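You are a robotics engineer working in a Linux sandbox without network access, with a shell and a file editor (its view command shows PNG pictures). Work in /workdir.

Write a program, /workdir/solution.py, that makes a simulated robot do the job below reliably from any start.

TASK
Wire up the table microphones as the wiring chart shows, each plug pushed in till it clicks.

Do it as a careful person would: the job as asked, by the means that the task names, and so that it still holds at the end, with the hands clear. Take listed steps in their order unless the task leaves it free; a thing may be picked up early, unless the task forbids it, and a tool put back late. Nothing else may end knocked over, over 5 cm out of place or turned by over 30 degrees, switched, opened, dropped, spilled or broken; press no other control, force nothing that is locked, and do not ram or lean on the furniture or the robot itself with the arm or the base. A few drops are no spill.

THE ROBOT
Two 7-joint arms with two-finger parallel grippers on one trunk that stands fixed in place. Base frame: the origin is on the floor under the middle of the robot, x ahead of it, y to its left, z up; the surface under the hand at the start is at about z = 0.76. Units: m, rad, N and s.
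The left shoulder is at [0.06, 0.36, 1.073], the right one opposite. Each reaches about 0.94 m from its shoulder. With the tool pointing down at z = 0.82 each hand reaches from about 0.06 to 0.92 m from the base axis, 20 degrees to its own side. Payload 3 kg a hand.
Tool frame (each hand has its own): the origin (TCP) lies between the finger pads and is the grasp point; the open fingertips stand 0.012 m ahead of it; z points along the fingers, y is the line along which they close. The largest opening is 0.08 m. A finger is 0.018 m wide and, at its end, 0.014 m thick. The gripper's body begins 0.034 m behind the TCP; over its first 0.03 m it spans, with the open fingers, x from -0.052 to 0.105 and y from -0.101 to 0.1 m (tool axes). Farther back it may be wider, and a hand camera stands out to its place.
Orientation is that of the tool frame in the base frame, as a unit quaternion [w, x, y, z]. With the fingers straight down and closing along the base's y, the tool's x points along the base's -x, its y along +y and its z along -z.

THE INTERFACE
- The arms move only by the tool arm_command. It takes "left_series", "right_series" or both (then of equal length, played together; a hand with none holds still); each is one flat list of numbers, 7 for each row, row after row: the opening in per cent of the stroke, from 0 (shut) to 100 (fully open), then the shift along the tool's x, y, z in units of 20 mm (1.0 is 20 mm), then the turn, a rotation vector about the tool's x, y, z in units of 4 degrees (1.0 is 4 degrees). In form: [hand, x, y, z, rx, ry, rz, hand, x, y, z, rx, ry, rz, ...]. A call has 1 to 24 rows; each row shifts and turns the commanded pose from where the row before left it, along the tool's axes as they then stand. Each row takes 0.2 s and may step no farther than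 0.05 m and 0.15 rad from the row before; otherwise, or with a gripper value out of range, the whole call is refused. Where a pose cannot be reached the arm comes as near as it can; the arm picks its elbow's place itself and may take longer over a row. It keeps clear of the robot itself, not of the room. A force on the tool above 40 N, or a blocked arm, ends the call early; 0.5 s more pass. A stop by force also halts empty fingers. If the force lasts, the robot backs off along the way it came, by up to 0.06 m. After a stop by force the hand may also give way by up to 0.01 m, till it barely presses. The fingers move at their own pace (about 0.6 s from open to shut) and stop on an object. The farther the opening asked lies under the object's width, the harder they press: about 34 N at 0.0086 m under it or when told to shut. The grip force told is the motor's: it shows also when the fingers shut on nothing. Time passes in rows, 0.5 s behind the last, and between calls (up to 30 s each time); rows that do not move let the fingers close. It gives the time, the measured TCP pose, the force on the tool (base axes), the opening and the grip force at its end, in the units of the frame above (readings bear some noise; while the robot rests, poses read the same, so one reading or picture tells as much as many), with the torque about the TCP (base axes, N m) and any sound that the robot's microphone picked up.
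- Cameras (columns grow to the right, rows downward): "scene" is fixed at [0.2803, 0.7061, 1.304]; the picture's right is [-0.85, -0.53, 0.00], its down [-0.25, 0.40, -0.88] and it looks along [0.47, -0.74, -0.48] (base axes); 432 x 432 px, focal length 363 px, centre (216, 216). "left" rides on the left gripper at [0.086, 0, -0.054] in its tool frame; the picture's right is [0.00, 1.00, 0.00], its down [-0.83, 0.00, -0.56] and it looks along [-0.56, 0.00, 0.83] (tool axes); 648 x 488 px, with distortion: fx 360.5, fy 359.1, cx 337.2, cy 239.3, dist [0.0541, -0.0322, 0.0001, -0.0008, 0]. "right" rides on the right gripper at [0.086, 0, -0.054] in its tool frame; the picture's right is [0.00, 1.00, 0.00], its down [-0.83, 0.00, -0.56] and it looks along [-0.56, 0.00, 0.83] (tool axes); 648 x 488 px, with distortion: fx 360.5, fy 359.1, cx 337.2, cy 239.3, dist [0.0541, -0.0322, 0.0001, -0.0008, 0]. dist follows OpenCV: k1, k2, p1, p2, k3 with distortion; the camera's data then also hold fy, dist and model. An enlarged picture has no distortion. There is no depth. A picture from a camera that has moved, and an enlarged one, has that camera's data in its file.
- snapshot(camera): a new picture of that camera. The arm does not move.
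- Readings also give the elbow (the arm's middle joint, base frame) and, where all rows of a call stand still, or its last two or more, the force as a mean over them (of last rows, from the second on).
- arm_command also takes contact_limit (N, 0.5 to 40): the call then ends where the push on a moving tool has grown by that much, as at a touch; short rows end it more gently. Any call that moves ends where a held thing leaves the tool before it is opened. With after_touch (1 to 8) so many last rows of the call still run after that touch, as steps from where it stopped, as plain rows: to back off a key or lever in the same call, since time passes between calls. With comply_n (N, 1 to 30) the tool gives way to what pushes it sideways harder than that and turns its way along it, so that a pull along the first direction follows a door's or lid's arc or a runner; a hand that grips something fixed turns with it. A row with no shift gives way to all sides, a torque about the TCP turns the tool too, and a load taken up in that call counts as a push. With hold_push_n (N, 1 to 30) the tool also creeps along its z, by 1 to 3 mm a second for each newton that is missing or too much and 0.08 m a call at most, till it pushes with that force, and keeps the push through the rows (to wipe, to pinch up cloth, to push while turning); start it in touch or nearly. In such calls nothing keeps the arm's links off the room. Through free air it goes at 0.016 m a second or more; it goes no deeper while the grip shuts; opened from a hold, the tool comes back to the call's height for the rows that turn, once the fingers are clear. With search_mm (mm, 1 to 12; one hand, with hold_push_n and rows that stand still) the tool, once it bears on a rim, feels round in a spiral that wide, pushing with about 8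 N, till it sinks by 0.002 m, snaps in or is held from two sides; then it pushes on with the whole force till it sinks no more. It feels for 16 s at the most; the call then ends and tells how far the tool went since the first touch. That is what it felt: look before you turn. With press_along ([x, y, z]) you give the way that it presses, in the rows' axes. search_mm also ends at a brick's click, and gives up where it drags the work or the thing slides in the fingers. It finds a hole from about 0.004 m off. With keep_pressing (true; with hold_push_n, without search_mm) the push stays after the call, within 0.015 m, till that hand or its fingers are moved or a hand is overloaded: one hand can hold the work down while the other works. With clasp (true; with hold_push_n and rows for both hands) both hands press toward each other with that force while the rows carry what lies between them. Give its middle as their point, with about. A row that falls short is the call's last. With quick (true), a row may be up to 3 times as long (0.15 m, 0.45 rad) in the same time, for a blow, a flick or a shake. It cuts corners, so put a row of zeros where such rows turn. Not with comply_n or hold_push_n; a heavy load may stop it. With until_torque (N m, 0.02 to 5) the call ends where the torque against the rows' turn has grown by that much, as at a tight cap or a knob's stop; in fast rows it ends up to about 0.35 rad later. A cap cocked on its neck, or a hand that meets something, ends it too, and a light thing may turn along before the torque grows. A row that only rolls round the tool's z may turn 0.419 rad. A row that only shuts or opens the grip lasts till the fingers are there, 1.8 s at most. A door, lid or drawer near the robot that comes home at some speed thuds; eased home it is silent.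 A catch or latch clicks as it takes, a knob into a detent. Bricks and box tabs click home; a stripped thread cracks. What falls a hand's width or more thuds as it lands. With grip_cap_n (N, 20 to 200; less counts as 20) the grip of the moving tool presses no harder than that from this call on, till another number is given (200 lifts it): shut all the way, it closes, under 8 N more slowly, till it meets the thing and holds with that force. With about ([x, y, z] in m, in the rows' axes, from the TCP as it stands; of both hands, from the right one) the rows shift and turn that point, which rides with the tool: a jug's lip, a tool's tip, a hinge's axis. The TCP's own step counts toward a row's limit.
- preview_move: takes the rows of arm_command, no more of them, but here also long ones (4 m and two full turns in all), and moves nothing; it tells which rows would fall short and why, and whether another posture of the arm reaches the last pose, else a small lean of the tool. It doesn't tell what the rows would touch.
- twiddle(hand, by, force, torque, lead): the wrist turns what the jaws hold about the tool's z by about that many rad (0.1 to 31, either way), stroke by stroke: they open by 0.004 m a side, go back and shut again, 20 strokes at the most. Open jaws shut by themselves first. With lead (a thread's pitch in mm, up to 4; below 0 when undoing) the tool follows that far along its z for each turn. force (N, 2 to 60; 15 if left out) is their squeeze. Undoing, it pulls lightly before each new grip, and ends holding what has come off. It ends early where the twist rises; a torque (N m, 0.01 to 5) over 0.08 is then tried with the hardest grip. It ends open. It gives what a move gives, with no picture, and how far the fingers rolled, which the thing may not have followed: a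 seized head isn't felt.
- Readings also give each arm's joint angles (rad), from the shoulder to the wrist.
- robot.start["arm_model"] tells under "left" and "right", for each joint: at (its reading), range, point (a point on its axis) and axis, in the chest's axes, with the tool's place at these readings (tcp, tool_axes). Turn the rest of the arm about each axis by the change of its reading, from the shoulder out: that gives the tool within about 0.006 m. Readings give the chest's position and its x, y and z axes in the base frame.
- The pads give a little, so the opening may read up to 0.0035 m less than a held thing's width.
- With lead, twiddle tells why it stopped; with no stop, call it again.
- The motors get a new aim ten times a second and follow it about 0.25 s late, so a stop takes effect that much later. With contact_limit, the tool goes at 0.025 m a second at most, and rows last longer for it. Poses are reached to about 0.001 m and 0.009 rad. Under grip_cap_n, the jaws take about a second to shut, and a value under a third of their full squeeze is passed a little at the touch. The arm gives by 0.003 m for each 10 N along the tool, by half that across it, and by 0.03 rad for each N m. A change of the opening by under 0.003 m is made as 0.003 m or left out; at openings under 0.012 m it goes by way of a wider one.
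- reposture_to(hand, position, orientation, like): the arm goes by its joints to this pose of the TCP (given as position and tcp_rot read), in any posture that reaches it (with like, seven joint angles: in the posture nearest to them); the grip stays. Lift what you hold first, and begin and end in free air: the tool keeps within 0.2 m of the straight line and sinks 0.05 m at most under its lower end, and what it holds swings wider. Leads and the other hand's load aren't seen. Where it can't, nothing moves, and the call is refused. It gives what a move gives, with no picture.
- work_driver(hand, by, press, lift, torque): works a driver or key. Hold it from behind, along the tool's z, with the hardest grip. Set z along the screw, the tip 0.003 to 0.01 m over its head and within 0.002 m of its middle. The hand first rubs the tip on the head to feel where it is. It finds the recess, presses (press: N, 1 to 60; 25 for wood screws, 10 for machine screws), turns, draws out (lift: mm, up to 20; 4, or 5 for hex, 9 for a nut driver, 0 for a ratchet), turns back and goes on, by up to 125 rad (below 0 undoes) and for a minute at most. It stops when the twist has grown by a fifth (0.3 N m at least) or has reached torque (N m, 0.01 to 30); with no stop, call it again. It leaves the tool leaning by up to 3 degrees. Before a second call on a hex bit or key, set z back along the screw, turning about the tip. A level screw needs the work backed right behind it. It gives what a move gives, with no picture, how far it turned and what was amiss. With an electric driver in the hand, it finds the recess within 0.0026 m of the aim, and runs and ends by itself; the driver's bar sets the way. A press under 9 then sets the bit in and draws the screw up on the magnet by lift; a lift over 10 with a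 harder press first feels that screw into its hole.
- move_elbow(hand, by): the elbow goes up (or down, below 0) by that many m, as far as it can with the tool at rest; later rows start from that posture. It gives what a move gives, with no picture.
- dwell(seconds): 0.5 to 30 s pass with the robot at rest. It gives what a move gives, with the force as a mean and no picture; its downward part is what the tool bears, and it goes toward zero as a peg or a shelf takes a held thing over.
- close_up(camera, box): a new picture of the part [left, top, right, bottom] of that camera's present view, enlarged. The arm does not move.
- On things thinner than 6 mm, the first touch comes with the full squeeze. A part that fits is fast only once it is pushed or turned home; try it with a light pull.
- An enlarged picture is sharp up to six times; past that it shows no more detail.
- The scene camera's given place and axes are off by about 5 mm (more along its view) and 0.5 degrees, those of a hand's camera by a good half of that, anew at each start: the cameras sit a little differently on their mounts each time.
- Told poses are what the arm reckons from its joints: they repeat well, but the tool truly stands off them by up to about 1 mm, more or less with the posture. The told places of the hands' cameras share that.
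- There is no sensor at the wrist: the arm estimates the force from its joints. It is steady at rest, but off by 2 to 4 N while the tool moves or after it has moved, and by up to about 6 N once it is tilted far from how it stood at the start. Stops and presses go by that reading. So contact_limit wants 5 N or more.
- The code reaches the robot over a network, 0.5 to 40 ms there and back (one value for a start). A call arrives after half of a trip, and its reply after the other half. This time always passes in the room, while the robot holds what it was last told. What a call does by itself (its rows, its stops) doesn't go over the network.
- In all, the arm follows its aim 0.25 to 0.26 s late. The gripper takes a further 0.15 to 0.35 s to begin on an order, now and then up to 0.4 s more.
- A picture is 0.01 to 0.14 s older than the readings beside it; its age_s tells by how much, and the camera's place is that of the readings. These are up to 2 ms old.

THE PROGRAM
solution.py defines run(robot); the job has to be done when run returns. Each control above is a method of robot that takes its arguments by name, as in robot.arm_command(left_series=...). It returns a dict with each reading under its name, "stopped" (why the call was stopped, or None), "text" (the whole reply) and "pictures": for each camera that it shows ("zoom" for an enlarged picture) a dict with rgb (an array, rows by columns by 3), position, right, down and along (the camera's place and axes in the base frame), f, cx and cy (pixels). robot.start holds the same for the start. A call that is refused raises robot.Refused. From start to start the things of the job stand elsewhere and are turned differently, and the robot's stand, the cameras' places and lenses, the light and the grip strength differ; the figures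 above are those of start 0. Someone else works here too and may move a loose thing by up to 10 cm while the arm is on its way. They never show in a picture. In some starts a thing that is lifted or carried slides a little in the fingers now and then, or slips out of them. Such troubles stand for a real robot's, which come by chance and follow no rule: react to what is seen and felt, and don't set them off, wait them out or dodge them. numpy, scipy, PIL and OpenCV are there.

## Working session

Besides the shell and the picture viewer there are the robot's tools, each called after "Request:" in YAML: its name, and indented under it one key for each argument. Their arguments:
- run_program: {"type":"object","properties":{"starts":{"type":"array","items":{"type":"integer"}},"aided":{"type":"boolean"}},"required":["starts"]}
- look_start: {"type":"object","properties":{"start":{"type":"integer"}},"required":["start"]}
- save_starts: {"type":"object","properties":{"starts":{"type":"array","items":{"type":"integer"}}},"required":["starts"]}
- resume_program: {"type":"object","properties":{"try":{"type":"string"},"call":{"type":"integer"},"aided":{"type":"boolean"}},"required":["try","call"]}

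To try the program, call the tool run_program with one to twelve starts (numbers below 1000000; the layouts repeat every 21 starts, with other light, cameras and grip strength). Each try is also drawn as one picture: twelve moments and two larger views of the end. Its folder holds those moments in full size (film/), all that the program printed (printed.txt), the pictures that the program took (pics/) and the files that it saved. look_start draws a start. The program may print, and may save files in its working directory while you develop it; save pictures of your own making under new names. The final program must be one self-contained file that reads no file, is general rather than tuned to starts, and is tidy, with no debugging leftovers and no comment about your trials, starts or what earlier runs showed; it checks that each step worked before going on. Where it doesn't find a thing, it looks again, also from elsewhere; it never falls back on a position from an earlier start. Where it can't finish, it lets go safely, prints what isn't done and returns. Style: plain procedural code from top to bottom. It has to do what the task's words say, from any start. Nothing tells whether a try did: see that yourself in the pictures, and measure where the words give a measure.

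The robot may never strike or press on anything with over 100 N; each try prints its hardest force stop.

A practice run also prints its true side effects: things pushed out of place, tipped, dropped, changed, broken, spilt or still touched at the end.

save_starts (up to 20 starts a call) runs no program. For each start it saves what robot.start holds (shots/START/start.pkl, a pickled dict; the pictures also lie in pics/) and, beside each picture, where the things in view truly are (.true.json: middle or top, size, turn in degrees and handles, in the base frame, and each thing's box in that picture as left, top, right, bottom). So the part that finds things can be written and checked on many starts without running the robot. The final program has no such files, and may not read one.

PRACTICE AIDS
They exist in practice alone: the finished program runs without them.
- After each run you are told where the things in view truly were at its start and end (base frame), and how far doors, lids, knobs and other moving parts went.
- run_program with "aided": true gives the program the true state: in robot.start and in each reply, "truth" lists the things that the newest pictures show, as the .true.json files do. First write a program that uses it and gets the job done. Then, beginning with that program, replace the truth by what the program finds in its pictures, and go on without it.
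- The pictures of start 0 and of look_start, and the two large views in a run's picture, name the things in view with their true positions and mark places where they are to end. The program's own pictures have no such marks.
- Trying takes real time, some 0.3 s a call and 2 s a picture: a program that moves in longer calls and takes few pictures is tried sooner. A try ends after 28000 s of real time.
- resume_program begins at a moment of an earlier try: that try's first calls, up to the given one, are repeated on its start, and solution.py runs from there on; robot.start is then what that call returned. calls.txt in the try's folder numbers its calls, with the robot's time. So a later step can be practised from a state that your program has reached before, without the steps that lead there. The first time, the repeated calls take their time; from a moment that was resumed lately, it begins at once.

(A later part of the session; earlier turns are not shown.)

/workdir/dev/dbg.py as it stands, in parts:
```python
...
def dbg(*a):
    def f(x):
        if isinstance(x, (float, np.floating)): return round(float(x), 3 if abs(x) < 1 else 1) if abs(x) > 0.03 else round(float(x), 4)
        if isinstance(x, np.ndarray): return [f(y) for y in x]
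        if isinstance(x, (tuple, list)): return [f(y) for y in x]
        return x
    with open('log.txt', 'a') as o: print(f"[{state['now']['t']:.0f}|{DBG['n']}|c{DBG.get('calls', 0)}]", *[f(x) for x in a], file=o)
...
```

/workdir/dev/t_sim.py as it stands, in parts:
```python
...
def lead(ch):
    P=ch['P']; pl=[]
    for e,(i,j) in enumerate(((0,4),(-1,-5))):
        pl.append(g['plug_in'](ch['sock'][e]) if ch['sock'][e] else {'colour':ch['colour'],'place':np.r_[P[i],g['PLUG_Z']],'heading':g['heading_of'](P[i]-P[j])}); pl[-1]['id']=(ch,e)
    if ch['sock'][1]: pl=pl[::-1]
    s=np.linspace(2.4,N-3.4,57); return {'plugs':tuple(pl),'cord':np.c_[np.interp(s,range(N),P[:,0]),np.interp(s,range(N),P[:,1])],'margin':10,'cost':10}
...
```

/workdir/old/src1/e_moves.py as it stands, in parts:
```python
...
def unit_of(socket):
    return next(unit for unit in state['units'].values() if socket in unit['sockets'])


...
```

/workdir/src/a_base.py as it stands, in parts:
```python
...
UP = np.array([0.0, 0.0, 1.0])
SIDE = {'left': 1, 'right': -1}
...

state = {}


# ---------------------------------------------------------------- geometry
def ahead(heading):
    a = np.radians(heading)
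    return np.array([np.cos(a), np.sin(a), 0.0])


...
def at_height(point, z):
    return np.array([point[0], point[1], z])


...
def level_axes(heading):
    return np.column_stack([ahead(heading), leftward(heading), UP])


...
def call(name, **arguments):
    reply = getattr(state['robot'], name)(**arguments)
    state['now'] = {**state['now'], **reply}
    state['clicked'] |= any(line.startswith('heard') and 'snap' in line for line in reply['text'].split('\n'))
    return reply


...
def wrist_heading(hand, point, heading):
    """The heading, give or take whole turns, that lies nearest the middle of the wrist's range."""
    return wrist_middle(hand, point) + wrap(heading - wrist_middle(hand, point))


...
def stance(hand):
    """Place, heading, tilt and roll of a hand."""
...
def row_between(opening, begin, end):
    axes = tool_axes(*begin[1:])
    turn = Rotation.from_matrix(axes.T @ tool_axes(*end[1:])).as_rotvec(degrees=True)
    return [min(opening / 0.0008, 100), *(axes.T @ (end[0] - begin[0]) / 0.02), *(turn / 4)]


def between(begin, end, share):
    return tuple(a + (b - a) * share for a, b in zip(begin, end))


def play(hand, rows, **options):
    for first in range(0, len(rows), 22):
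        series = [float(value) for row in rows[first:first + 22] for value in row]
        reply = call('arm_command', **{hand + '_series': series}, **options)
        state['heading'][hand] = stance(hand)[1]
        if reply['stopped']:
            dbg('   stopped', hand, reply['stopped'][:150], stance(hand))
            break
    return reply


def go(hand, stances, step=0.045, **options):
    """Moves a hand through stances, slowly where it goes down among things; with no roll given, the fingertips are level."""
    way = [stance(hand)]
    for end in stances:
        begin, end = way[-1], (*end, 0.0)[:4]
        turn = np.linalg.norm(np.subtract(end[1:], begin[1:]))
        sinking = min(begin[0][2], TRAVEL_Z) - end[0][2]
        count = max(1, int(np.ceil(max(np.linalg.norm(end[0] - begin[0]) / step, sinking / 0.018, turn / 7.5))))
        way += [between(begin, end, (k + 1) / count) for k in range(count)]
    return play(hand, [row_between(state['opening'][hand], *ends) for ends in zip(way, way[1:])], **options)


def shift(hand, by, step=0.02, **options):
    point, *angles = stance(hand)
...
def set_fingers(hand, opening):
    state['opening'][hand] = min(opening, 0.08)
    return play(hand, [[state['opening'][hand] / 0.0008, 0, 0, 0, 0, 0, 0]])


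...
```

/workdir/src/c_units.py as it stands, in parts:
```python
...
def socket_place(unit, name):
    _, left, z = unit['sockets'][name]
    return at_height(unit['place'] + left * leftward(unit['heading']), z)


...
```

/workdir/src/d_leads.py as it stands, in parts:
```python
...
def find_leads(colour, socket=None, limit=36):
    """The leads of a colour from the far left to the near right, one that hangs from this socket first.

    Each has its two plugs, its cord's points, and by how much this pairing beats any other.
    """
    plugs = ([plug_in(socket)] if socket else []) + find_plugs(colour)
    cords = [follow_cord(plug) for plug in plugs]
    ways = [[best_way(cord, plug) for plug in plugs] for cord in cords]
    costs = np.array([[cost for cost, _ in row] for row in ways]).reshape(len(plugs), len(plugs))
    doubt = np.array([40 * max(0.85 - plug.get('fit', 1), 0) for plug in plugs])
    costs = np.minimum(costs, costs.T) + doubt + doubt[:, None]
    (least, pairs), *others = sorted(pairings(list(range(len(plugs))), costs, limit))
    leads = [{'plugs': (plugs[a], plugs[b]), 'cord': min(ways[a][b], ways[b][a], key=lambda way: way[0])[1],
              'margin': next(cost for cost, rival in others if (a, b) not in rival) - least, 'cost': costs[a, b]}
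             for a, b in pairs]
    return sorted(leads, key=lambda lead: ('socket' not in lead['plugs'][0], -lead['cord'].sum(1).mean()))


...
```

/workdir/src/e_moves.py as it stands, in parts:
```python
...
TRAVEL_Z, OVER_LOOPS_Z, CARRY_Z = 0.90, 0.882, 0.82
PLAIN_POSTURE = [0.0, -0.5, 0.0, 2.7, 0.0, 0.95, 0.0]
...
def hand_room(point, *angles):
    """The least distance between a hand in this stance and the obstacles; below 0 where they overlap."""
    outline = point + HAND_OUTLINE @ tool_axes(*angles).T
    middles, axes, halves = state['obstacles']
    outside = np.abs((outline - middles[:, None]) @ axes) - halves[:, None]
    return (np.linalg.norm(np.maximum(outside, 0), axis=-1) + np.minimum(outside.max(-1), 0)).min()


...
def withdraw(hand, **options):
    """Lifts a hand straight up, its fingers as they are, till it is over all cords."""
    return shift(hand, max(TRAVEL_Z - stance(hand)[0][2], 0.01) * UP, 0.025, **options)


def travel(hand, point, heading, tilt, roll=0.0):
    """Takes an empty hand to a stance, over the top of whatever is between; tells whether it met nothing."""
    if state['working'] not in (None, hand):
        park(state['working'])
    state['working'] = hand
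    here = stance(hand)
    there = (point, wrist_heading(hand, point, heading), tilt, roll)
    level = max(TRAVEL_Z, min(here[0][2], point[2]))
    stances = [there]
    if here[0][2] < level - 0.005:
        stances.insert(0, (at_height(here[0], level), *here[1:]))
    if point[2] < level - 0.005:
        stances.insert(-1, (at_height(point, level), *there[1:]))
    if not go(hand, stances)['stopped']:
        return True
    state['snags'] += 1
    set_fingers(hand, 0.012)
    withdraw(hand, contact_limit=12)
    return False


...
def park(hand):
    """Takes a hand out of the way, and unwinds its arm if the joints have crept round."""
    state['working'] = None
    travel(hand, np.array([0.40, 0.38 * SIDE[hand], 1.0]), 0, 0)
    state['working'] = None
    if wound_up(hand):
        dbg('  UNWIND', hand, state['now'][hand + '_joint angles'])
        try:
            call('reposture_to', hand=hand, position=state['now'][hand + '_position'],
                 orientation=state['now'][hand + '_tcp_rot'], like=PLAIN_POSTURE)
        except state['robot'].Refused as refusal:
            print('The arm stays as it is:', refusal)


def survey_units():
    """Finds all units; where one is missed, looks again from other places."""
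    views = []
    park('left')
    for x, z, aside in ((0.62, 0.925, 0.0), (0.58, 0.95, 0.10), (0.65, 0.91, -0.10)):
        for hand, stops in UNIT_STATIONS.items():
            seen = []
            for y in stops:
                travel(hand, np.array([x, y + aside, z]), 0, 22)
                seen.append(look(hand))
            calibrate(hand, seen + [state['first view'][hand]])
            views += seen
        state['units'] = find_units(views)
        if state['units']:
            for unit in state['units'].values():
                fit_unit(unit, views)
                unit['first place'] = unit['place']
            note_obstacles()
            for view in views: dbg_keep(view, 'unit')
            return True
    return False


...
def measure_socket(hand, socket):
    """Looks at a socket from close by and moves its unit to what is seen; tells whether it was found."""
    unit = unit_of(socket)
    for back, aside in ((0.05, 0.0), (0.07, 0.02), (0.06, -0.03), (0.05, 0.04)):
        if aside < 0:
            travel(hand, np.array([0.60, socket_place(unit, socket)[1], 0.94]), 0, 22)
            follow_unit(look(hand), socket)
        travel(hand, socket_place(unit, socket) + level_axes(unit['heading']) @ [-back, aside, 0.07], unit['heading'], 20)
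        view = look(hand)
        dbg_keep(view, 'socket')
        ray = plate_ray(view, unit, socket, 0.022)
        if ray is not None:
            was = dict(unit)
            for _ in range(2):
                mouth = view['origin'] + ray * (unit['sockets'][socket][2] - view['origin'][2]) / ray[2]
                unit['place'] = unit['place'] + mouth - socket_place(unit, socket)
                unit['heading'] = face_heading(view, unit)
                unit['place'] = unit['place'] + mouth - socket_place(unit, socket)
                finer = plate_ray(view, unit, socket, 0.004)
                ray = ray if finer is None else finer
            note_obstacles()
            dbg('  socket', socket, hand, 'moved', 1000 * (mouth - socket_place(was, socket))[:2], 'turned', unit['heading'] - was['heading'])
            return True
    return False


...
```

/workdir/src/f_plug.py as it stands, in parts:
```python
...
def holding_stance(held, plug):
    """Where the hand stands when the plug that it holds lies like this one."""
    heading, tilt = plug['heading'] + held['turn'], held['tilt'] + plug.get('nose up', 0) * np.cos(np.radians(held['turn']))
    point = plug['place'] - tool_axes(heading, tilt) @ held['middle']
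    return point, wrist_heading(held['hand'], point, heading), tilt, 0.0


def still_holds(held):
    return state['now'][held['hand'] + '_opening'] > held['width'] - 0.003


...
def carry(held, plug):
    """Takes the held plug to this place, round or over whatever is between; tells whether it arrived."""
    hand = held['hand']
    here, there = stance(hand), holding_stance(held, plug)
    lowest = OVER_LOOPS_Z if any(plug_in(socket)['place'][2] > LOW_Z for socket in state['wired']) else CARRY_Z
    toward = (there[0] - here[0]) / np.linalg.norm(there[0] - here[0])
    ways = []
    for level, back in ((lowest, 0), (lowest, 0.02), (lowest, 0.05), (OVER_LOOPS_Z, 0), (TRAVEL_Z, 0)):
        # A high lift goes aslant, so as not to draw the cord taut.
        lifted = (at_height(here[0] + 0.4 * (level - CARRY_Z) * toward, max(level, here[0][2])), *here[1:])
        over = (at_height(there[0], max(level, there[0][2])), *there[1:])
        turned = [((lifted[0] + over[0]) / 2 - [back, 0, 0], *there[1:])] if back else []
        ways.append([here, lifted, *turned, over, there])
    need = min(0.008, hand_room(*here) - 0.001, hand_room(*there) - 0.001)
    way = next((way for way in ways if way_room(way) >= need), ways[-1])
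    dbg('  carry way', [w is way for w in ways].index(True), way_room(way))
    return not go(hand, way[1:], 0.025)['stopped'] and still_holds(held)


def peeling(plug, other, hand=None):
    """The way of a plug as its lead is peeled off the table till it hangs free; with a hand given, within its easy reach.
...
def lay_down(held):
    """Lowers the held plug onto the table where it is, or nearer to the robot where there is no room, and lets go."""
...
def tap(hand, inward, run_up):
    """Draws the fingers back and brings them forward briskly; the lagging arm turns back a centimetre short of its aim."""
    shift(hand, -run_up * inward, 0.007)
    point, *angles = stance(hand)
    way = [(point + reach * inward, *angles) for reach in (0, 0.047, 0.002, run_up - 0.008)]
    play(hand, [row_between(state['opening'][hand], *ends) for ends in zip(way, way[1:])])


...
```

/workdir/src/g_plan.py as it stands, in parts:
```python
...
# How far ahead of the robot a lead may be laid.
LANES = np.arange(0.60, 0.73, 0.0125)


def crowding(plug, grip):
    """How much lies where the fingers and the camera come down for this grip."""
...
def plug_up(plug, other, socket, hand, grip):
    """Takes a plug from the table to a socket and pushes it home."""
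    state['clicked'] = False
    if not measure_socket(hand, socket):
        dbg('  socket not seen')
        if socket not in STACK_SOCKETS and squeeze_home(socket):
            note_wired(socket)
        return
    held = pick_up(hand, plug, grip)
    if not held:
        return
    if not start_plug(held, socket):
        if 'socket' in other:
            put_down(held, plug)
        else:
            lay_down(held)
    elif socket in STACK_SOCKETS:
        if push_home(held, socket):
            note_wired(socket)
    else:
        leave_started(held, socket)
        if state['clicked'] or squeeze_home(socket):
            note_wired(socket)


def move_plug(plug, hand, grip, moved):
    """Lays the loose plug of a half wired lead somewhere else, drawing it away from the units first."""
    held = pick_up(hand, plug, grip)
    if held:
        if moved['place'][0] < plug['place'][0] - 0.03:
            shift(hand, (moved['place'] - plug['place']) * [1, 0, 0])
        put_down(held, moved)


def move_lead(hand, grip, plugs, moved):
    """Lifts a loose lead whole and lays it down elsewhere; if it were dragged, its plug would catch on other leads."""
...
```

```bash
cd /workdir && cat src/c_units.py; cat dev/mk.sh; cat dev/r22.py; cat dev/t_land.py
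```

```text
# ---------------------------------------------------------------- units and their sockets

LOW_Z, HIGH_Z = 0.784, 0.840
# Each socket: its colour, how far left of its unit's middle it is, and its height.
STACK_SOCKETS = {'control LINE': ('blue', -0.095, LOW_Z), 'control USB': ('white', -0.010, LOW_Z),
                 'control REC': ('red', 0.085, LOW_Z), 'call box USB': ('white', -0.056, HIGH_Z),
                 'recorder IN': ('red', 0.033, HIGH_Z), 'recorder PHONES': ('red', 0.093, HIGH_Z)}
SEAT_SOCKETS = {'IN': ('blue', 0.032, LOW_Z), 'OUT': ('blue', -0.032, LOW_Z)}
STACK_SIZE, SEAT_SIZE = (0.130, 0.244, 0.114), (0.120, 0.116, 0.0545)
PLATE_HOLE = {'blue': (0.0148, 0.0112), 'white': (0.0134, 0.0058), 'red': (0.0055, 0.0055)}


def colour_level(rgb, colour):
    red, green, blue = np.moveaxis(rgb, -1, 0)
    if colour == 'blue':
        return np.maximum(blue - np.maximum(red, (red + green) / 2), 0)
    if colour == 'red':
        return np.maximum(red - 1.75 * green + 0.25 * blue, 0)
    return np.minimum(np.minimum(red, green), blue)


def plate_pattern(colour, across, up, soft):
    """How strongly a socket's plate shows its colour at these offsets from its middle."""
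    def box(width, height):
        return (np.clip((width / 2 - np.abs(across)) / soft + 0.5, 0, 1)
                * np.clip((height / 2 - np.abs(up)) / soft + 0.5, 0, 1))
    face = 0.65 if colour == 'white' else 0.0
    return face + (1 - face) * box(0.022, 0.017) - box(*PLATE_HOLE[colour])


def plate_map(view, colour, places):
    """How well a plate fits the picture at each of these places."""
    level = blur(colour_level(view['rgb'], colour), 0.8)
    across, up = (a.ravel() for a in np.meshgrid(np.array([-13, -9, -4.5, 0, 4.5, 9, 13]) / 1000,
                                                 np.array([-10.5, -7, -2, 2, 7, 10.5]) / 1000))
    pattern = plate_pattern(colour, across, up, 0.002)
    pattern = (pattern - pattern.mean()) / np.linalg.norm(pattern - pattern.mean())
    middle = project(view, places)
    rise = project(view, places + 0.01 * UP) - middle
    best = np.zeros(places.shape[:-1])
    for heading in (-20, 0, 20):
        side = project(view, places + 0.01 * leftward(heading)) - middle
        values = np.stack([sample(level, middle + 100 * (a * side + u * rise)) for a, u in zip(across, up)], -1)
        values -= values.mean(-1, keepdims=True)
        best = np.maximum(best, values @ pattern / np.sqrt((values ** 2).sum(-1) + 300))
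    return best * sample(clear_of_fingers(view), middle)


def find_plates(views, colour, z=LOW_Z):
    """The empty sockets of a colour at this height, from left to right."""
    x, y = np.meshgrid(np.arange(0.68, 0.92, 0.002), np.arange(-0.80, 0.50, 0.0015), indexing='ij')
    places = np.dstack([x, y, np.full_like(x, z)])
    fit = np.max([plate_map(view, colour, places) for view in views], axis=0)
    peaks = (fit == ndimage.maximum_filter(fit, size=(41, 41))) & (fit > 0.72)
    return sorted(places[peaks], key=lambda place: -place[1])


def make_unit(place, heading, size, sockets):
    return {'place': at_height(place, TABLE_Z), 'heading': heading, 'size': size, 'sockets': sockets}


def unit_of(socket):
    return next(unit for unit in state['units'].values() if socket in unit['sockets'])


def socket_place(unit, name):
    _, left, z = unit['sockets'][name]
    return at_height(unit['place'] + left * leftward(unit['heading']), z)


def find_units(views):
    """The stack of control unit, call box and recorder, and the four seats; None unless all are seen."""
    blues = find_plates(views, 'blue')
    span = STACK_SOCKETS['control REC'][1] - STACK_SOCKETS['control LINE'][1]
    pairs = [(red, blue) for red in find_plates(views, 'red') for blue in blues
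             if red[1] > blue[1] and abs(np.linalg.norm(red - blue) - span) < 0.010]
    if not pairs:
        return None
    rec, line = pairs[0]
    heading = heading_of(rec - line) - 90
    units = {'stack': make_unit(line - STACK_SOCKETS['control LINE'][1] * leftward(heading), heading,
                                STACK_SIZE, STACK_SOCKETS)}
    rest = [blue for blue in blues if blue[1] < line[1]]
    while len(rest) > 1:
        left = rest.pop(0)
        if abs(np.linalg.norm(left - rest[0]) - 2 * SEAT_SOCKETS['IN'][1]) < 0.011:
            right, name = rest.pop(0), f'seat {len(units)}'
            units[name] = make_unit((left + right) / 2, heading_of(left - right) - 90, SEAT_SIZE,
                                    {f'{name} {port}': socket for port, socket in SEAT_SOCKETS.items()})
    return units if len(units) == 5 else None


def follow_unit(view, socket):
    """Shifts a unit that has been moved to where a picture shows this socket of it."""
    unit = unit_of(socket)
    colour, left, z = unit['sockets'][socket]
    others = project(view, np.array([socket_place(other, name) for other in state['units'].values()
                                     for name in other['sockets'] if name != socket]))
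    shifts = [plate - socket_place(unit, socket) for plate in find_plates([view], colour, z)
              if np.linalg.norm(others - project(view, plate), axis=1).min() > 12]
    shifts = [shift for shift in shifts if np.linalg.norm(shift) < 0.12]
    if shifts:
        twin_on_right = any((kind, height) == (colour, z) and offset < left for kind, offset, height in unit['sockets'].values())
        unit['place'] = unit['place'] + shifts[0 if twin_on_right else -1]
        dbg('  FOLLOW', socket, shifts)


def plate_ray(view, unit, name, within=0.007):
    """The direction in which the picture shows a socket's middle, or None."""
    colour, place, left = unit['sockets'][name][0], socket_place(unit, name), leftward(unit['heading'])
    grain, reach = 0.00025, int(within / 0.00025)
    across, up = np.meshgrid(np.arange(-54 - reach, 55 + reach) * grain, np.arange(-42 - reach, 43 + reach) * grain)
    pixels = project(view, place + across[..., None] * left + up[..., None] * UP)
    if sample(clear_of_fingers(view), pixels[reach:-reach, reach:-reach]).min() < 0.5:
        return None
    pattern = plate_pattern(colour, across, up, 0.0008)[reach:-reach, reach:-reach]
    fit = cv2.matchTemplate(sample(colour_level(view['rgb'], colour), pixels), pattern.astype(np.float32),
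                            cv2.TM_CCOEFF_NORMED)
    if fit.max() < 0.7:
        return None
    crest = np.maximum(fit - fit.max() + 0.03, 0)
    row, column = np.array(ndimage.center_of_mass(crest)) - reach
    ray = place + grain * (column * left + row * UP) - view['origin']
    return ray / np.linalg.norm(ray)


def fit_unit(unit, views):
    """Moves a unit to where the pictures show its sockets; returns the sightings."""
    def misses(x, sightings):
        trial = {**unit, 'place': at_height(x, TABLE_Z), 'heading': 1000 * x[2]}
        offsets = [np.cross(socket_place(trial, name) + x[3] * UP - view['origin'], ray) for name, view, ray in sightings]
        return 1000 * np.append(np.ravel(offsets), 0.5 * x[3])

    for _ in range(2):
        sightings = [(name, view, plate_ray(view, unit, name)) for name in unit['sockets'] for view in views]
        sightings = [sighting for sighting in sightings if sighting[2] is not None]
        if len({name for name, _, _ in sightings}) < 2:
            break
        x = least_squares(misses, [*unit['place'][:2], unit['heading'] / 1000, 0], args=(sightings,),
                          x_scale=1e-3, loss='soft_l1').x
        unit.update(place=at_height(x, TABLE_Z), heading=1000 * x[2], rise=x[3])
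    return sightings


def face_heading(view, unit):
    """A unit's heading, from the edge that its light face makes with the table."""
    turn, back, left = np.meshgrid(np.arange(-15, 15.1, 0.25), np.arange(-0.008, 0.0081, 0.0004),
                                   np.linspace(-0.45, 0.45, 40) * unit['size'][1], indexing='ij')
    heading = np.radians(unit['heading'] + turn)
    edge = (unit['place'] + back[..., None] * ahead(unit['heading'])
            + left[..., None] * np.stack([-np.sin(heading), np.cos(heading), 0 * heading], -1))
    level = np.log(blur(colour_level(view['rgb'], 'white'), 1.0) + 20)
    above, below = project(view, edge + 0.001 * UP), project(view, edge - 0.001 * UP)
    step = np.clip(sample(level, above) - sample(level, below), 0, 1) * sample(clear_of_fingers(view), below)
    return unit['heading'] + turn.flat[step.mean(-1).argmax() * turn.shape[-1]]
#!/bin/bash
cd /workdir; cat src/*.py dev/dbg.py "$@" > solution.py; python3 -m py_compile solution.py

def move_lead(hand, grip, plugs, moved):
    held = pick_up(hand, plugs[0], grip)
    point, *angles = stance(hand)
    way = peeling(*plugs, hand)[2:]
    go(hand, [(point + 0.04 * UP, *angles)] + [holding_stance(held, plug) for plug in way], 0.025)
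    dbg('top', way[-1]['place'], stance(hand))
    for k in range(14):
        dbg(state['now']['t'], lowest(plugs[0]['colour']), f"{state['now']['t']:.2f}")
        call('dwell', seconds=0.75 if k % 2 else 0.5)
def run(robot):
    own = replan(robot, '057_start105', 7, CHART[0])
    take_cheapest(clearing_steps(CHART[0]))
# t_land.py RUNGLOB : where hoisted leads came to lie against the plan
import sys,re; sys.path.insert(0,'/workdir/dev')
from data import *
g=load_src(); g['dbg']=lambda *a:None; S=g['state']
def scan(fs,n):
    V=[]; k=n
    while k in fs and fs[k].endswith('_over.pkl') and len(V)<5:
        v=loadv(fs[k]); k-=1
        if V and v['hand']!=V[0]['hand']: break
        V.append(v)
    S.update(units=V[0]['units'],wired=V[0]['wired']); S['table']=g['map_table']([g['mark_colours'](v) for v in V])
for r in sorted(glob.glob('/workdir/runs/'+sys.argv[1])):
    fs={int(f.split('/')[-1][1:4]):f for f in glob.glob(r+'/v*.pkl')}
    try: lines=open(r+'/log.txt').read().split('\n')
    except: continue
    for i,l in enumerate(lines):
        m=re.search(r'\|(\d+)\|c\d+\]  STEP hoist (\w+) c\d+ ([-.\d]+),([-.\d]+),([-\d]+) (\w+) > ([-.\d]+),([-.\d]+),([-\d]+)',l)
        if not m: continue
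        j=next((j for j in range(i+1,len(lines)) if 'SCAN' in lines[j]),None)
        if j is None or not any('laid' in x for x in lines[i:j]): continue
        c=m[2]; p=np.array([float(m[3]),float(m[4])]); q=np.array([float(m[7]),float(m[8])]); h=float(m[9])
        scan(fs,int(m[1])); L=g['find_leads'](c)
        L=[(np.linalg.norm(a['place'][:2]-p),b['place'][:2]) for l in L for a,b in (l['plugs'],l['plugs'][::-1])]
        o=min(L,key=lambda t:t[0])[1] if L else np.zeros(2)
        scan(fs,int(lines[j].split('|')[1])); L=g['find_leads'](c)
        L=[(np.linalg.norm(a['place'][:2]-q),b['place'][:2],b['heading']) for l in L for a,b in (l['plugs'],l['plugs'][::-1])]
        far=q-[0,0.322*np.sign(h)]
        b=min(L,key=lambda t:t[0]) if L else (9,np.zeros(2),0)
        turn=abs(g['wrap'](h-float(m[5])))>90
        print(r.split('start')[-1],m[1],c[0],m[6],'T' if turn else '-','from %.2f %.2f'%tuple(o),'to %.2f %.2f'%tuple(far), 'err %4.0f %4.0f  %3.0f'%(*(1000*(b[1]-far)*[1,np.sign(h)]),g['wrap'](b[2]-h-180)) if b[0]<0.04 else 'LOST',flush=True)
```

```bash
cd /workdir && cp -r src old/src9 && ls runs/057_start143 | grep -v pkl | head; grep -n "out of reach" -r runs/057_start143/calls.txt | head -3 | cut -c1-400; sed -n 700,704p runs/057_start143/calls.txt | cut -c1-300; grep -c UNWIND runs/05[07]_*/log.txt; grep -h "out of reach" runs/05[89]*/*.txt runs/060*/*.txt | head -3 | cut -c1-500; cat dev/short.sh
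```

```text
calls.txt
film
film.png
log.txt
pics
printed.txt
solution.py
700 956.3 s arm_command
701 956.3 s snapshot
702 957.0 s arm_command
703 957.0 s snapshot
704 957.8 s arm_command
runs/050_start100/log.txt:3
runs/050_start122/log.txt:1
runs/050_start132/log.txt:3
runs/050_start136/log.txt:4
runs/050_start85/log.txt:0
runs/050_start86/log.txt:2
runs/050_start89/log.txt:2
runs/050_start92/log.txt:4
runs/050_start95/log.txt:2
runs/050_start96/log.txt:2
runs/057_start105/log.txt:3
runs/057_start106/log.txt:2
runs/057_start109/log.txt:2
runs/057_start114/log.txt:2
runs/057_start118/log.txt:3
runs/057_start123/log.txt:2
runs/057_start143/log.txt:3
runs/057_start153/log.txt:4
['t: 1006.0', 'left hand out of reach, approached as far as the arm can: row 3 (row 3: joint 5, 6 at its end (1 is at the shoulder); short by 0.03 m and 0.035 rad)', "left joints allow a turn about the tool's z of: [0.698, -5.061]", 'stops so far: 3, the hardest at 40 N']
['t: 1007.4', 'left hand out of reach, approached as far as the arm can: row 4 (row 4: joint 5, 6 at its end (1 is at the shoulder); short by 0.007 m and 0.07 rad)', "left joints allow a turn about the tool's z of: [1.047, -4.538]", 'stops so far: 3, the hardest at 40 N']
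#!/bin/bash
# short.sh RUNGLOB : log without the plain successful steps
python /workdir/dev/lg.py "$1" 2>/dev/null | sed -E 's/ \|side[0-9]+ -?[0-9]+,-?[0-9.]+,-?[0-9]+ sq[0-9]+:-?[0-9]+\/-?[0-9.]+\*$/ ok/; s/push ([-0-9]+:[-0-9]+ )*[-0-9]+:([-0-9]+)\*/p\2*/; s/ way[0-9]//; s/STOP\( the force on the tool passed its limit at ([0-9]+)\)/STOP\1/g; s/ sq[0-9]+:-?[0-9]+\/-?[0-9.]+( g[0-9]+)?//g' | grep -vE '^$|c[0-4] @[^ ]+( t[0-9.>]+)( ok| p[0-9]+\*)$' | cut -c1-${2:-170}
```

```bash
cd /workdir && python3 - <<'EOF'
import re
def sub(f, a, b):
    s = open(f).read(); assert s.count(a) == 1, (f, a, s.count(a)); open(f, 'w').write(s.replace(a, b))

sub('src/a_base.py', """        if reply['stopped']:
            dbg('   stopped', hand, reply['stopped'][:150], stance(hand))
            break
    return reply
""", """        if reply['stopped'] or 'out of reach' in reply['text']:
            dbg('   stopped', hand, (reply['stopped'] or 'SHORT ' + reply['text'].split('out of reach')[1][40:])[:150], stance(hand))
            break
    return reply


def follow(hand, way, **options):
    return play(hand, [row_between(state['opening'][hand], *ends) for ends in zip(way, way[1:])], **options)
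""")
sub('src/a_base.py', """    return play(hand, [row_between(state['opening'][hand], *ends) for ends in zip(way, way[1:])], **options)


def shift(""", """    return follow(hand, way, **options)


def glide(hand, end):
    \"\"\"Moves a hand to a stance so smoothly that what hangs from it does not begin to swing.\"\"\"
    begin, phase = stance(hand), np.linspace(0, 1, ROWS + 1)[1:]
    legs = 1 + int(max(np.linalg.norm(end[0] - begin[0]) / 0.48, np.linalg.norm(np.subtract(end[1:], begin[1:])) / 85))
    shares = (np.arange(legs)[:, None] + phase - np.sin(2 * np.pi * phase) / (2 * np.pi)).ravel() / legs
    return follow(hand, [begin] + [between(begin, end, share) for share in shares])


def shift(""")
sub('src/a_base.py', "range(0, len(rows), 22):", "range(0, len(rows), ROWS):")
sub('src/a_base.py', "rows[first:first + 22]", "rows[first:first + ROWS]")
sub('src/a_base.py', "sinking / 0.018", "sinking / 0.014")
sub('src/a_base.py', "\nstate = {}\n", "ROWS = 22\n\nstate = {}\n")
sub('src/f_plug.py', """    way = [(point + reach * inward, *angles) for reach in (0, 0.047, 0.002, run_up - 0.008)]
    play(hand, [row_between(state['opening'][hand], *ends) for ends in zip(way, way[1:])])
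""", """    follow(hand, [(point + reach * inward, *angles) for reach in (0, 0.047, 0.002, run_up - 0.008)])
""")
sub('src/f_plug.py', "go(hand, way[1:], 0.025)['stopped']", "go(hand, way[1:], 0.02)['stopped']")

s = open('src/e_moves.py').read()
a, b = s.index('def travel('), s.index('def survey_units(')
s = s[:a] + '''def parking_place(hand):
    return np.array([0.40, 0.38 * SIDE[hand], 1.0])


def wound_up(hand):
    """Whether an arm's upper arm has crept round, or its wrist has flipped over."""
    joints = state['now'][hand + '_joint angles']
    return abs(joints[2]) > 0.75 or abs(joints[4]) > 1.9


def unwind(hand):
    """Draws a hand back into free air, and takes it from there to its parking place in the plain posture."""
    dbg('  UNWIND', hand, state['now'][hand + '_joint angles'], stance(hand))
    point, *angles = stance(hand)
    high = at_height(point, max(point[2], 1.0))
    go(hand, [(high, *angles), (np.minimum(high, [0.55, np.inf, np.inf]), *angles)])
    try:
        call('reposture_to', hand=hand, position=parking_place(hand).tolist(), orientation=[0, 0, 1, 0], like=PLAIN_POSTURE)
        state['heading'][hand] = 0.0
    except state['robot'].Refused as refusal:
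        print('The arm stays as it is:', refusal)


def route(here, there):
    """The stances on a way over the top of whatever is between two of them."""
    level = max(TRAVEL_Z, min(here[0][2], there[0][2]))
    return [(at_height(point, level), *angles) for point, *angles in (here, there) if point[2] < level - 0.005] + [there]


def travel(hand, point, heading, tilt, roll=0.0):
    """Takes an empty hand to a stance; tells whether it arrived."""
    if state['working'] not in (None, hand):
        park(state['working'])
    state['working'] = hand
    for again in (False, True):
        if again or wound_up(hand):
            unwind(hand)
        if go(hand, route(stance(hand), (point, wrist_heading(hand, point, heading), tilt, roll)))['stopped']:
            state['snags'] += 1
            set_fingers(hand, 0.012)
            withdraw(hand, contact_limit=12)
            return False
        if np.linalg.norm(stance(hand)[0] - point) < 0.012:
            return True
    return False


def park(hand):
    state['working'] = None
    travel(hand, parking_place(hand), 0, 0)
    state['working'] = None


''' + s[b:]
open('src/e_moves.py', 'w').write(s)
sub('src/e_moves.py', """        if wound_up(hand):
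            park(hand)
            state['working'] = hand
""", "")
sub('src/e_moves.py', """    unit = unit_of(socket)
    for back, aside in""", """    unit, state['opening'][hand] = unit_of(socket), 0.028
    for back, aside in""")
sub('src/e_moves.py', """        travel(hand, socket_place(unit, socket) + level_axes(unit['heading']) @ [-back, aside, 0.07], unit['heading'], 20)
""", """        point = socket_place(unit, socket) + level_axes(unit['heading']) @ [-back, aside, 0.07]
        while hand_room(point, unit['heading'], 20) < 0.008:
            point += 0.003 * (UP - ahead(unit['heading']))
        travel(hand, point, unit['heading'], 20)
""")

sub('src/d_leads.py', """    return sorted(leads, key=lambda lead: ('socket' not in lead['plugs'][0], -lead['cord'].sum(1).mean()))
""", """    if colour != 'blue':
        return sorted(leads, key=lambda lead: ('socket' not in lead['plugs'][0], lead['cost']))[:1]
    return sorted(leads, key=lambda lead: ('socket' not in lead['plugs'][0], -lead['cord'].sum(1).mean()))
""")

sub('src/g_plan.py', """    if held:
        point, *angles = stance(hand)
        way = peeling(*plugs, hand)[2:] + peeling(*moved)[:0:-1]
        go(hand, [(point + 0.04 * UP, *angles)] + [holding_stance(held, plug) for plug in way], 0.025)
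        dbg('  laid', 1000 * (stance(hand)[0] - holding_stance(held, way[-1])[0]))
        lay_down(held)
""", """    if not held:
        return
    point, *angles = stance(hand)
    rising, sinking = peeling(*plugs, hand)[2:], peeling(*moved)[:0:-1]
    go(hand, [(point + 0.04 * UP, *angles)] + [holding_stance(held, plug) for plug in rising], 0.025)
    if still_holds(held):
        # The lead swings as it comes free, the more so the farther it was from hanging plumb.
        swing = 0.01 + 0.6 * np.linalg.norm(rising[-1]['place'] - peeling(*plugs)[-1]['place'])
        call('dwell', seconds=float(np.clip(SWING_DECAY * np.log(swing / 0.012), 0.5, 30)))
        glide(hand, holding_stance(held, sinking[0]))
        go(hand, [holding_stance(held, plug) for plug in sinking[1:]], 0.025)
        dbg('  laid', 1000 * (stance(hand)[0] - holding_stance(held, sinking[-1])[0]), 'swing', 1000 * swing)
    lay_down(held)
""")
sub('src/g_plan.py', "LANES = np.arange(0.60, 0.73, 0.0125)\n", "LANES = np.arange(0.60, 0.73, 0.0125)\n# In how many seconds the swing of a hanging lead dies down to about a third.\nSWING_DECAY = 12.5\n")
EOF
grep -h "hoist" runs/057_start105/log.txt | cut -c1-200; sed -n 1,60p dev/t_sim.py
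```

```text
[24|7|c16]  STEP hoist white c4 0.65,0.03,-110 L20 > 0.66,0.13,-90 of [[4.0, 'lead'], [7.4, 'lead']]
[64|11|c38]  STEP hoist red c12 0.59,-0.00,-96 L20 > 0.70,0.45,90 of [[12.1, 'lead']]
[113|15|c61]  STEP hoist blue c12 0.69,-0.07,-102 L10r > 0.60,-0.14,-90 of [[11.6, 'lead'], [23.1, 'rake']]
[394|52|c259]  STEP hoist blue c9 0.63,-0.56,-78 R20 > 0.60,-0.83,-90 of [[9.4, 'lead']]
[780|109|c537]  STEP hoist red c16 0.70,0.45,87 L20 > 0.60,0.51,90 of [[15.5, 'lead']]
# t_sim.py layouts : the whole plan on a rough model of the leads (chains), no robot
import sys; sys.path.insert(0,'/workdir/dev')
from data import *
g=load_src(); S=g['state']; g['dbg']=g['dbg_step']=lambda *a:None
COL={'blue':(60,120,255),'white':(255,255,255),'red':(255,60,60)}
N=34; SEG=0.322/(N-1)
def chain(l):
    a,b=l['plugs']; c=l['cord']
    if np.linalg.norm(c[0]-a['place'][:2])>np.linalg.norm(c[-1]-a['place'][:2]): c=c[::-1]
    P=np.vstack([a['place'][:2],c,b['place'][:2]]); d=np.r_[0,np.cumsum(np.linalg.norm(np.diff(P,axis=0),axis=1))]
    s=np.linspace(0,d[-1],N); return {'colour':a['colour'],'P':np.c_[np.interp(s,d,P[:,0]),np.interp(s,d,P[:,1])],'sock':[None,None]}
def pull(ch,i,to):
    P=ch['P']; a=P[i].copy()
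    for s in np.linspace(0,1,60):
        P[i]=a+s*(to-a)
        for rng,d in ((range(i+1,N),-1),(range(i-1,-1,-1),1)):
            for k in rng:
                if (k==0 and ch['sock'][0]) or (k==N-1 and ch['sock'][1]): break
                v=P[k]-P[k+d]; P[k]=P[k+d]+v*min(1,SEG/np.linalg.norm(v))
def lead(ch):
    P=ch['P']; pl=[]
    for e,(i,j) in enumerate(((0,4),(-1,-5))):
        pl.append(g['plug_in'](ch['sock'][e]) if ch['sock'][e] else {'colour':ch['colour'],'place':np.r_[P[i],g['PLUG_Z']],'heading':g['heading_of'](P[i]-P[j])}); pl[-1]['id']=(ch,e)
    if ch['sock'][1]: pl=pl[::-1]
    s=np.linspace(2.4,N-3.4,57); return {'plugs':tuple(pl),'cord':np.c_[np.interp(s,range(N),P[:,0]),np.interp(s,range(N),P[:,1])],'margin':10,'cost':10}
def scan(hands,aside=0):
    sh=tuple(np.round((g['MAP_END']-g['MAP_CORNER'])/0.001).astype(int)); T={k:np.zeros(sh,np.float32) for k in ('cords','plugs','unseen','blue','white','red')}
    q=lambda p:tuple(int(v) for v in ((p[:2]-g['MAP_CORNER'])/0.001)[::-1])
    for ch in W:
        l=lead(ch); cv2.polylines(T['cords'],[np.array([q(p) for p in l['cord']])],False,1,4)
        for c in COL: cv2.polylines(T[c],[np.array([q(p) for p in ch['P']])],False,float(c==ch['colour']),5)
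        for p in l['plugs']:
            for k in ('cords','plugs'): cv2.line(T[k],q(p['place']-.006*g['ahead'](p['heading'])),q(p['place']+.006*g['ahead'](p['heading'])),1,15)
    y=g['MAP_CORNER'][1]+0.001*np.arange(sh[1]); S['seen']=(-0.22 if 'right' not in hands else -9, 0.22 if 'left' not in hands else 9)
    T['unseen'][:,(y<S['seen'][0])|(y>S['seen'][1])]=1; S['table']=T; S['working']=list(hands)[0]
def find(colour,socket=None,limit=0):
    L=[lead(ch) for ch in W if ch['colour']==colour and [s for s in ch['sock'] if s] in ([],[socket])]
    L=[l for l in L if all(S['seen'][0]<p['place'][1]<S['seen'][1] for p in l['plugs'])]
    return sorted(L,key=lambda l:('socket' not in l['plugs'][0],-l['cord'].sum(1).mean()))
def move_plug(plug,hand,grip,moved):
    ch,e=plug['id']; W.sort(key=lambda c:c is ch); pull(ch,e*(N-1),np.minimum(plug['place'][:2],[moved['place'][0],9])); pull(ch,e*(N-1),moved['place'][:2]); out.append(f"m{ch['colour'][0]}{hand[0].upper()}{'t' if grip.turn else ''}{'r' if grip.roll else ''}{cost[0]:.0f}")
def move_lead(hand,grip,plugs,moved):
    ch,e=plugs[0]['id']; W.sort(key=lambda c:c is ch); P=np.linspace(moved[0]['place'][:2],moved[1]['place'][:2],N); ch['P']=P[::-1].copy() if e else P
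    out.append(f"h{ch['colour'][0]}{hand[0].upper()}{'t' if grip.turn else ''}{'r' if grip.roll else ''}{cost[0]:.0f}")
def rake(hand,a,b):
    S['failed'].append((a,None)); u=(b-a)[:2]/np.linalg.norm(b-a); spot=a[:2]+0.016*u
    ch=min(W,key=lambda ch:np.linalg.norm(ch['P']-spot,axis=1).min()); i=np.linalg.norm(ch['P']-spot,axis=1).argmin()
    w=np.clip(1.05-5*SEG*np.abs(np.arange(N)-i),0,1)
    for e in (0,1):
        if ch['sock'][e]: w[e*(N-1)]=0
    ch['P']+=0.8*w[:,None]*(b[:2]-spot); out.append(f"k{ch['colour'][0]}{cost[0]:.0f}")
def plug_up(plug,other,socket,hand,grip):
    if len(S['wired']) in (0,2,8): ims.append(draw(str(LAY)))
    ch,e=plug['id']; h=g['plug_in'](socket); u=g['ahead'](h['heading'])[:2]; i=e*(N-1); d=1-2*e
    pull(ch,i,h['place'][:2]-0.05*u); pull(ch,i+5*d,h['place'][:2]-0.06*u)
    for k in range(5): ch['P'][i+k*d]=h['place'][:2]-SEG*k*u
    ch['sock'][e]=socket; S['wired'].append(socket); g['note_obstacles'](); out.append(f"[{hand[0].upper()}{cost[0]:.0f}]")
    if all(ch['sock']):
        a,b,t=g['loop_corners'](ch['sock'])[:,:2]; s=np.linspace(0,1,N)[:,None]; ch['P']=a+(b-a)*(1-np.cos(np.pi*s))/2+(t-(a+b)/2)*np.sin(np.pi*s)
cost=[0]; tc=g['take_cheapest']
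```

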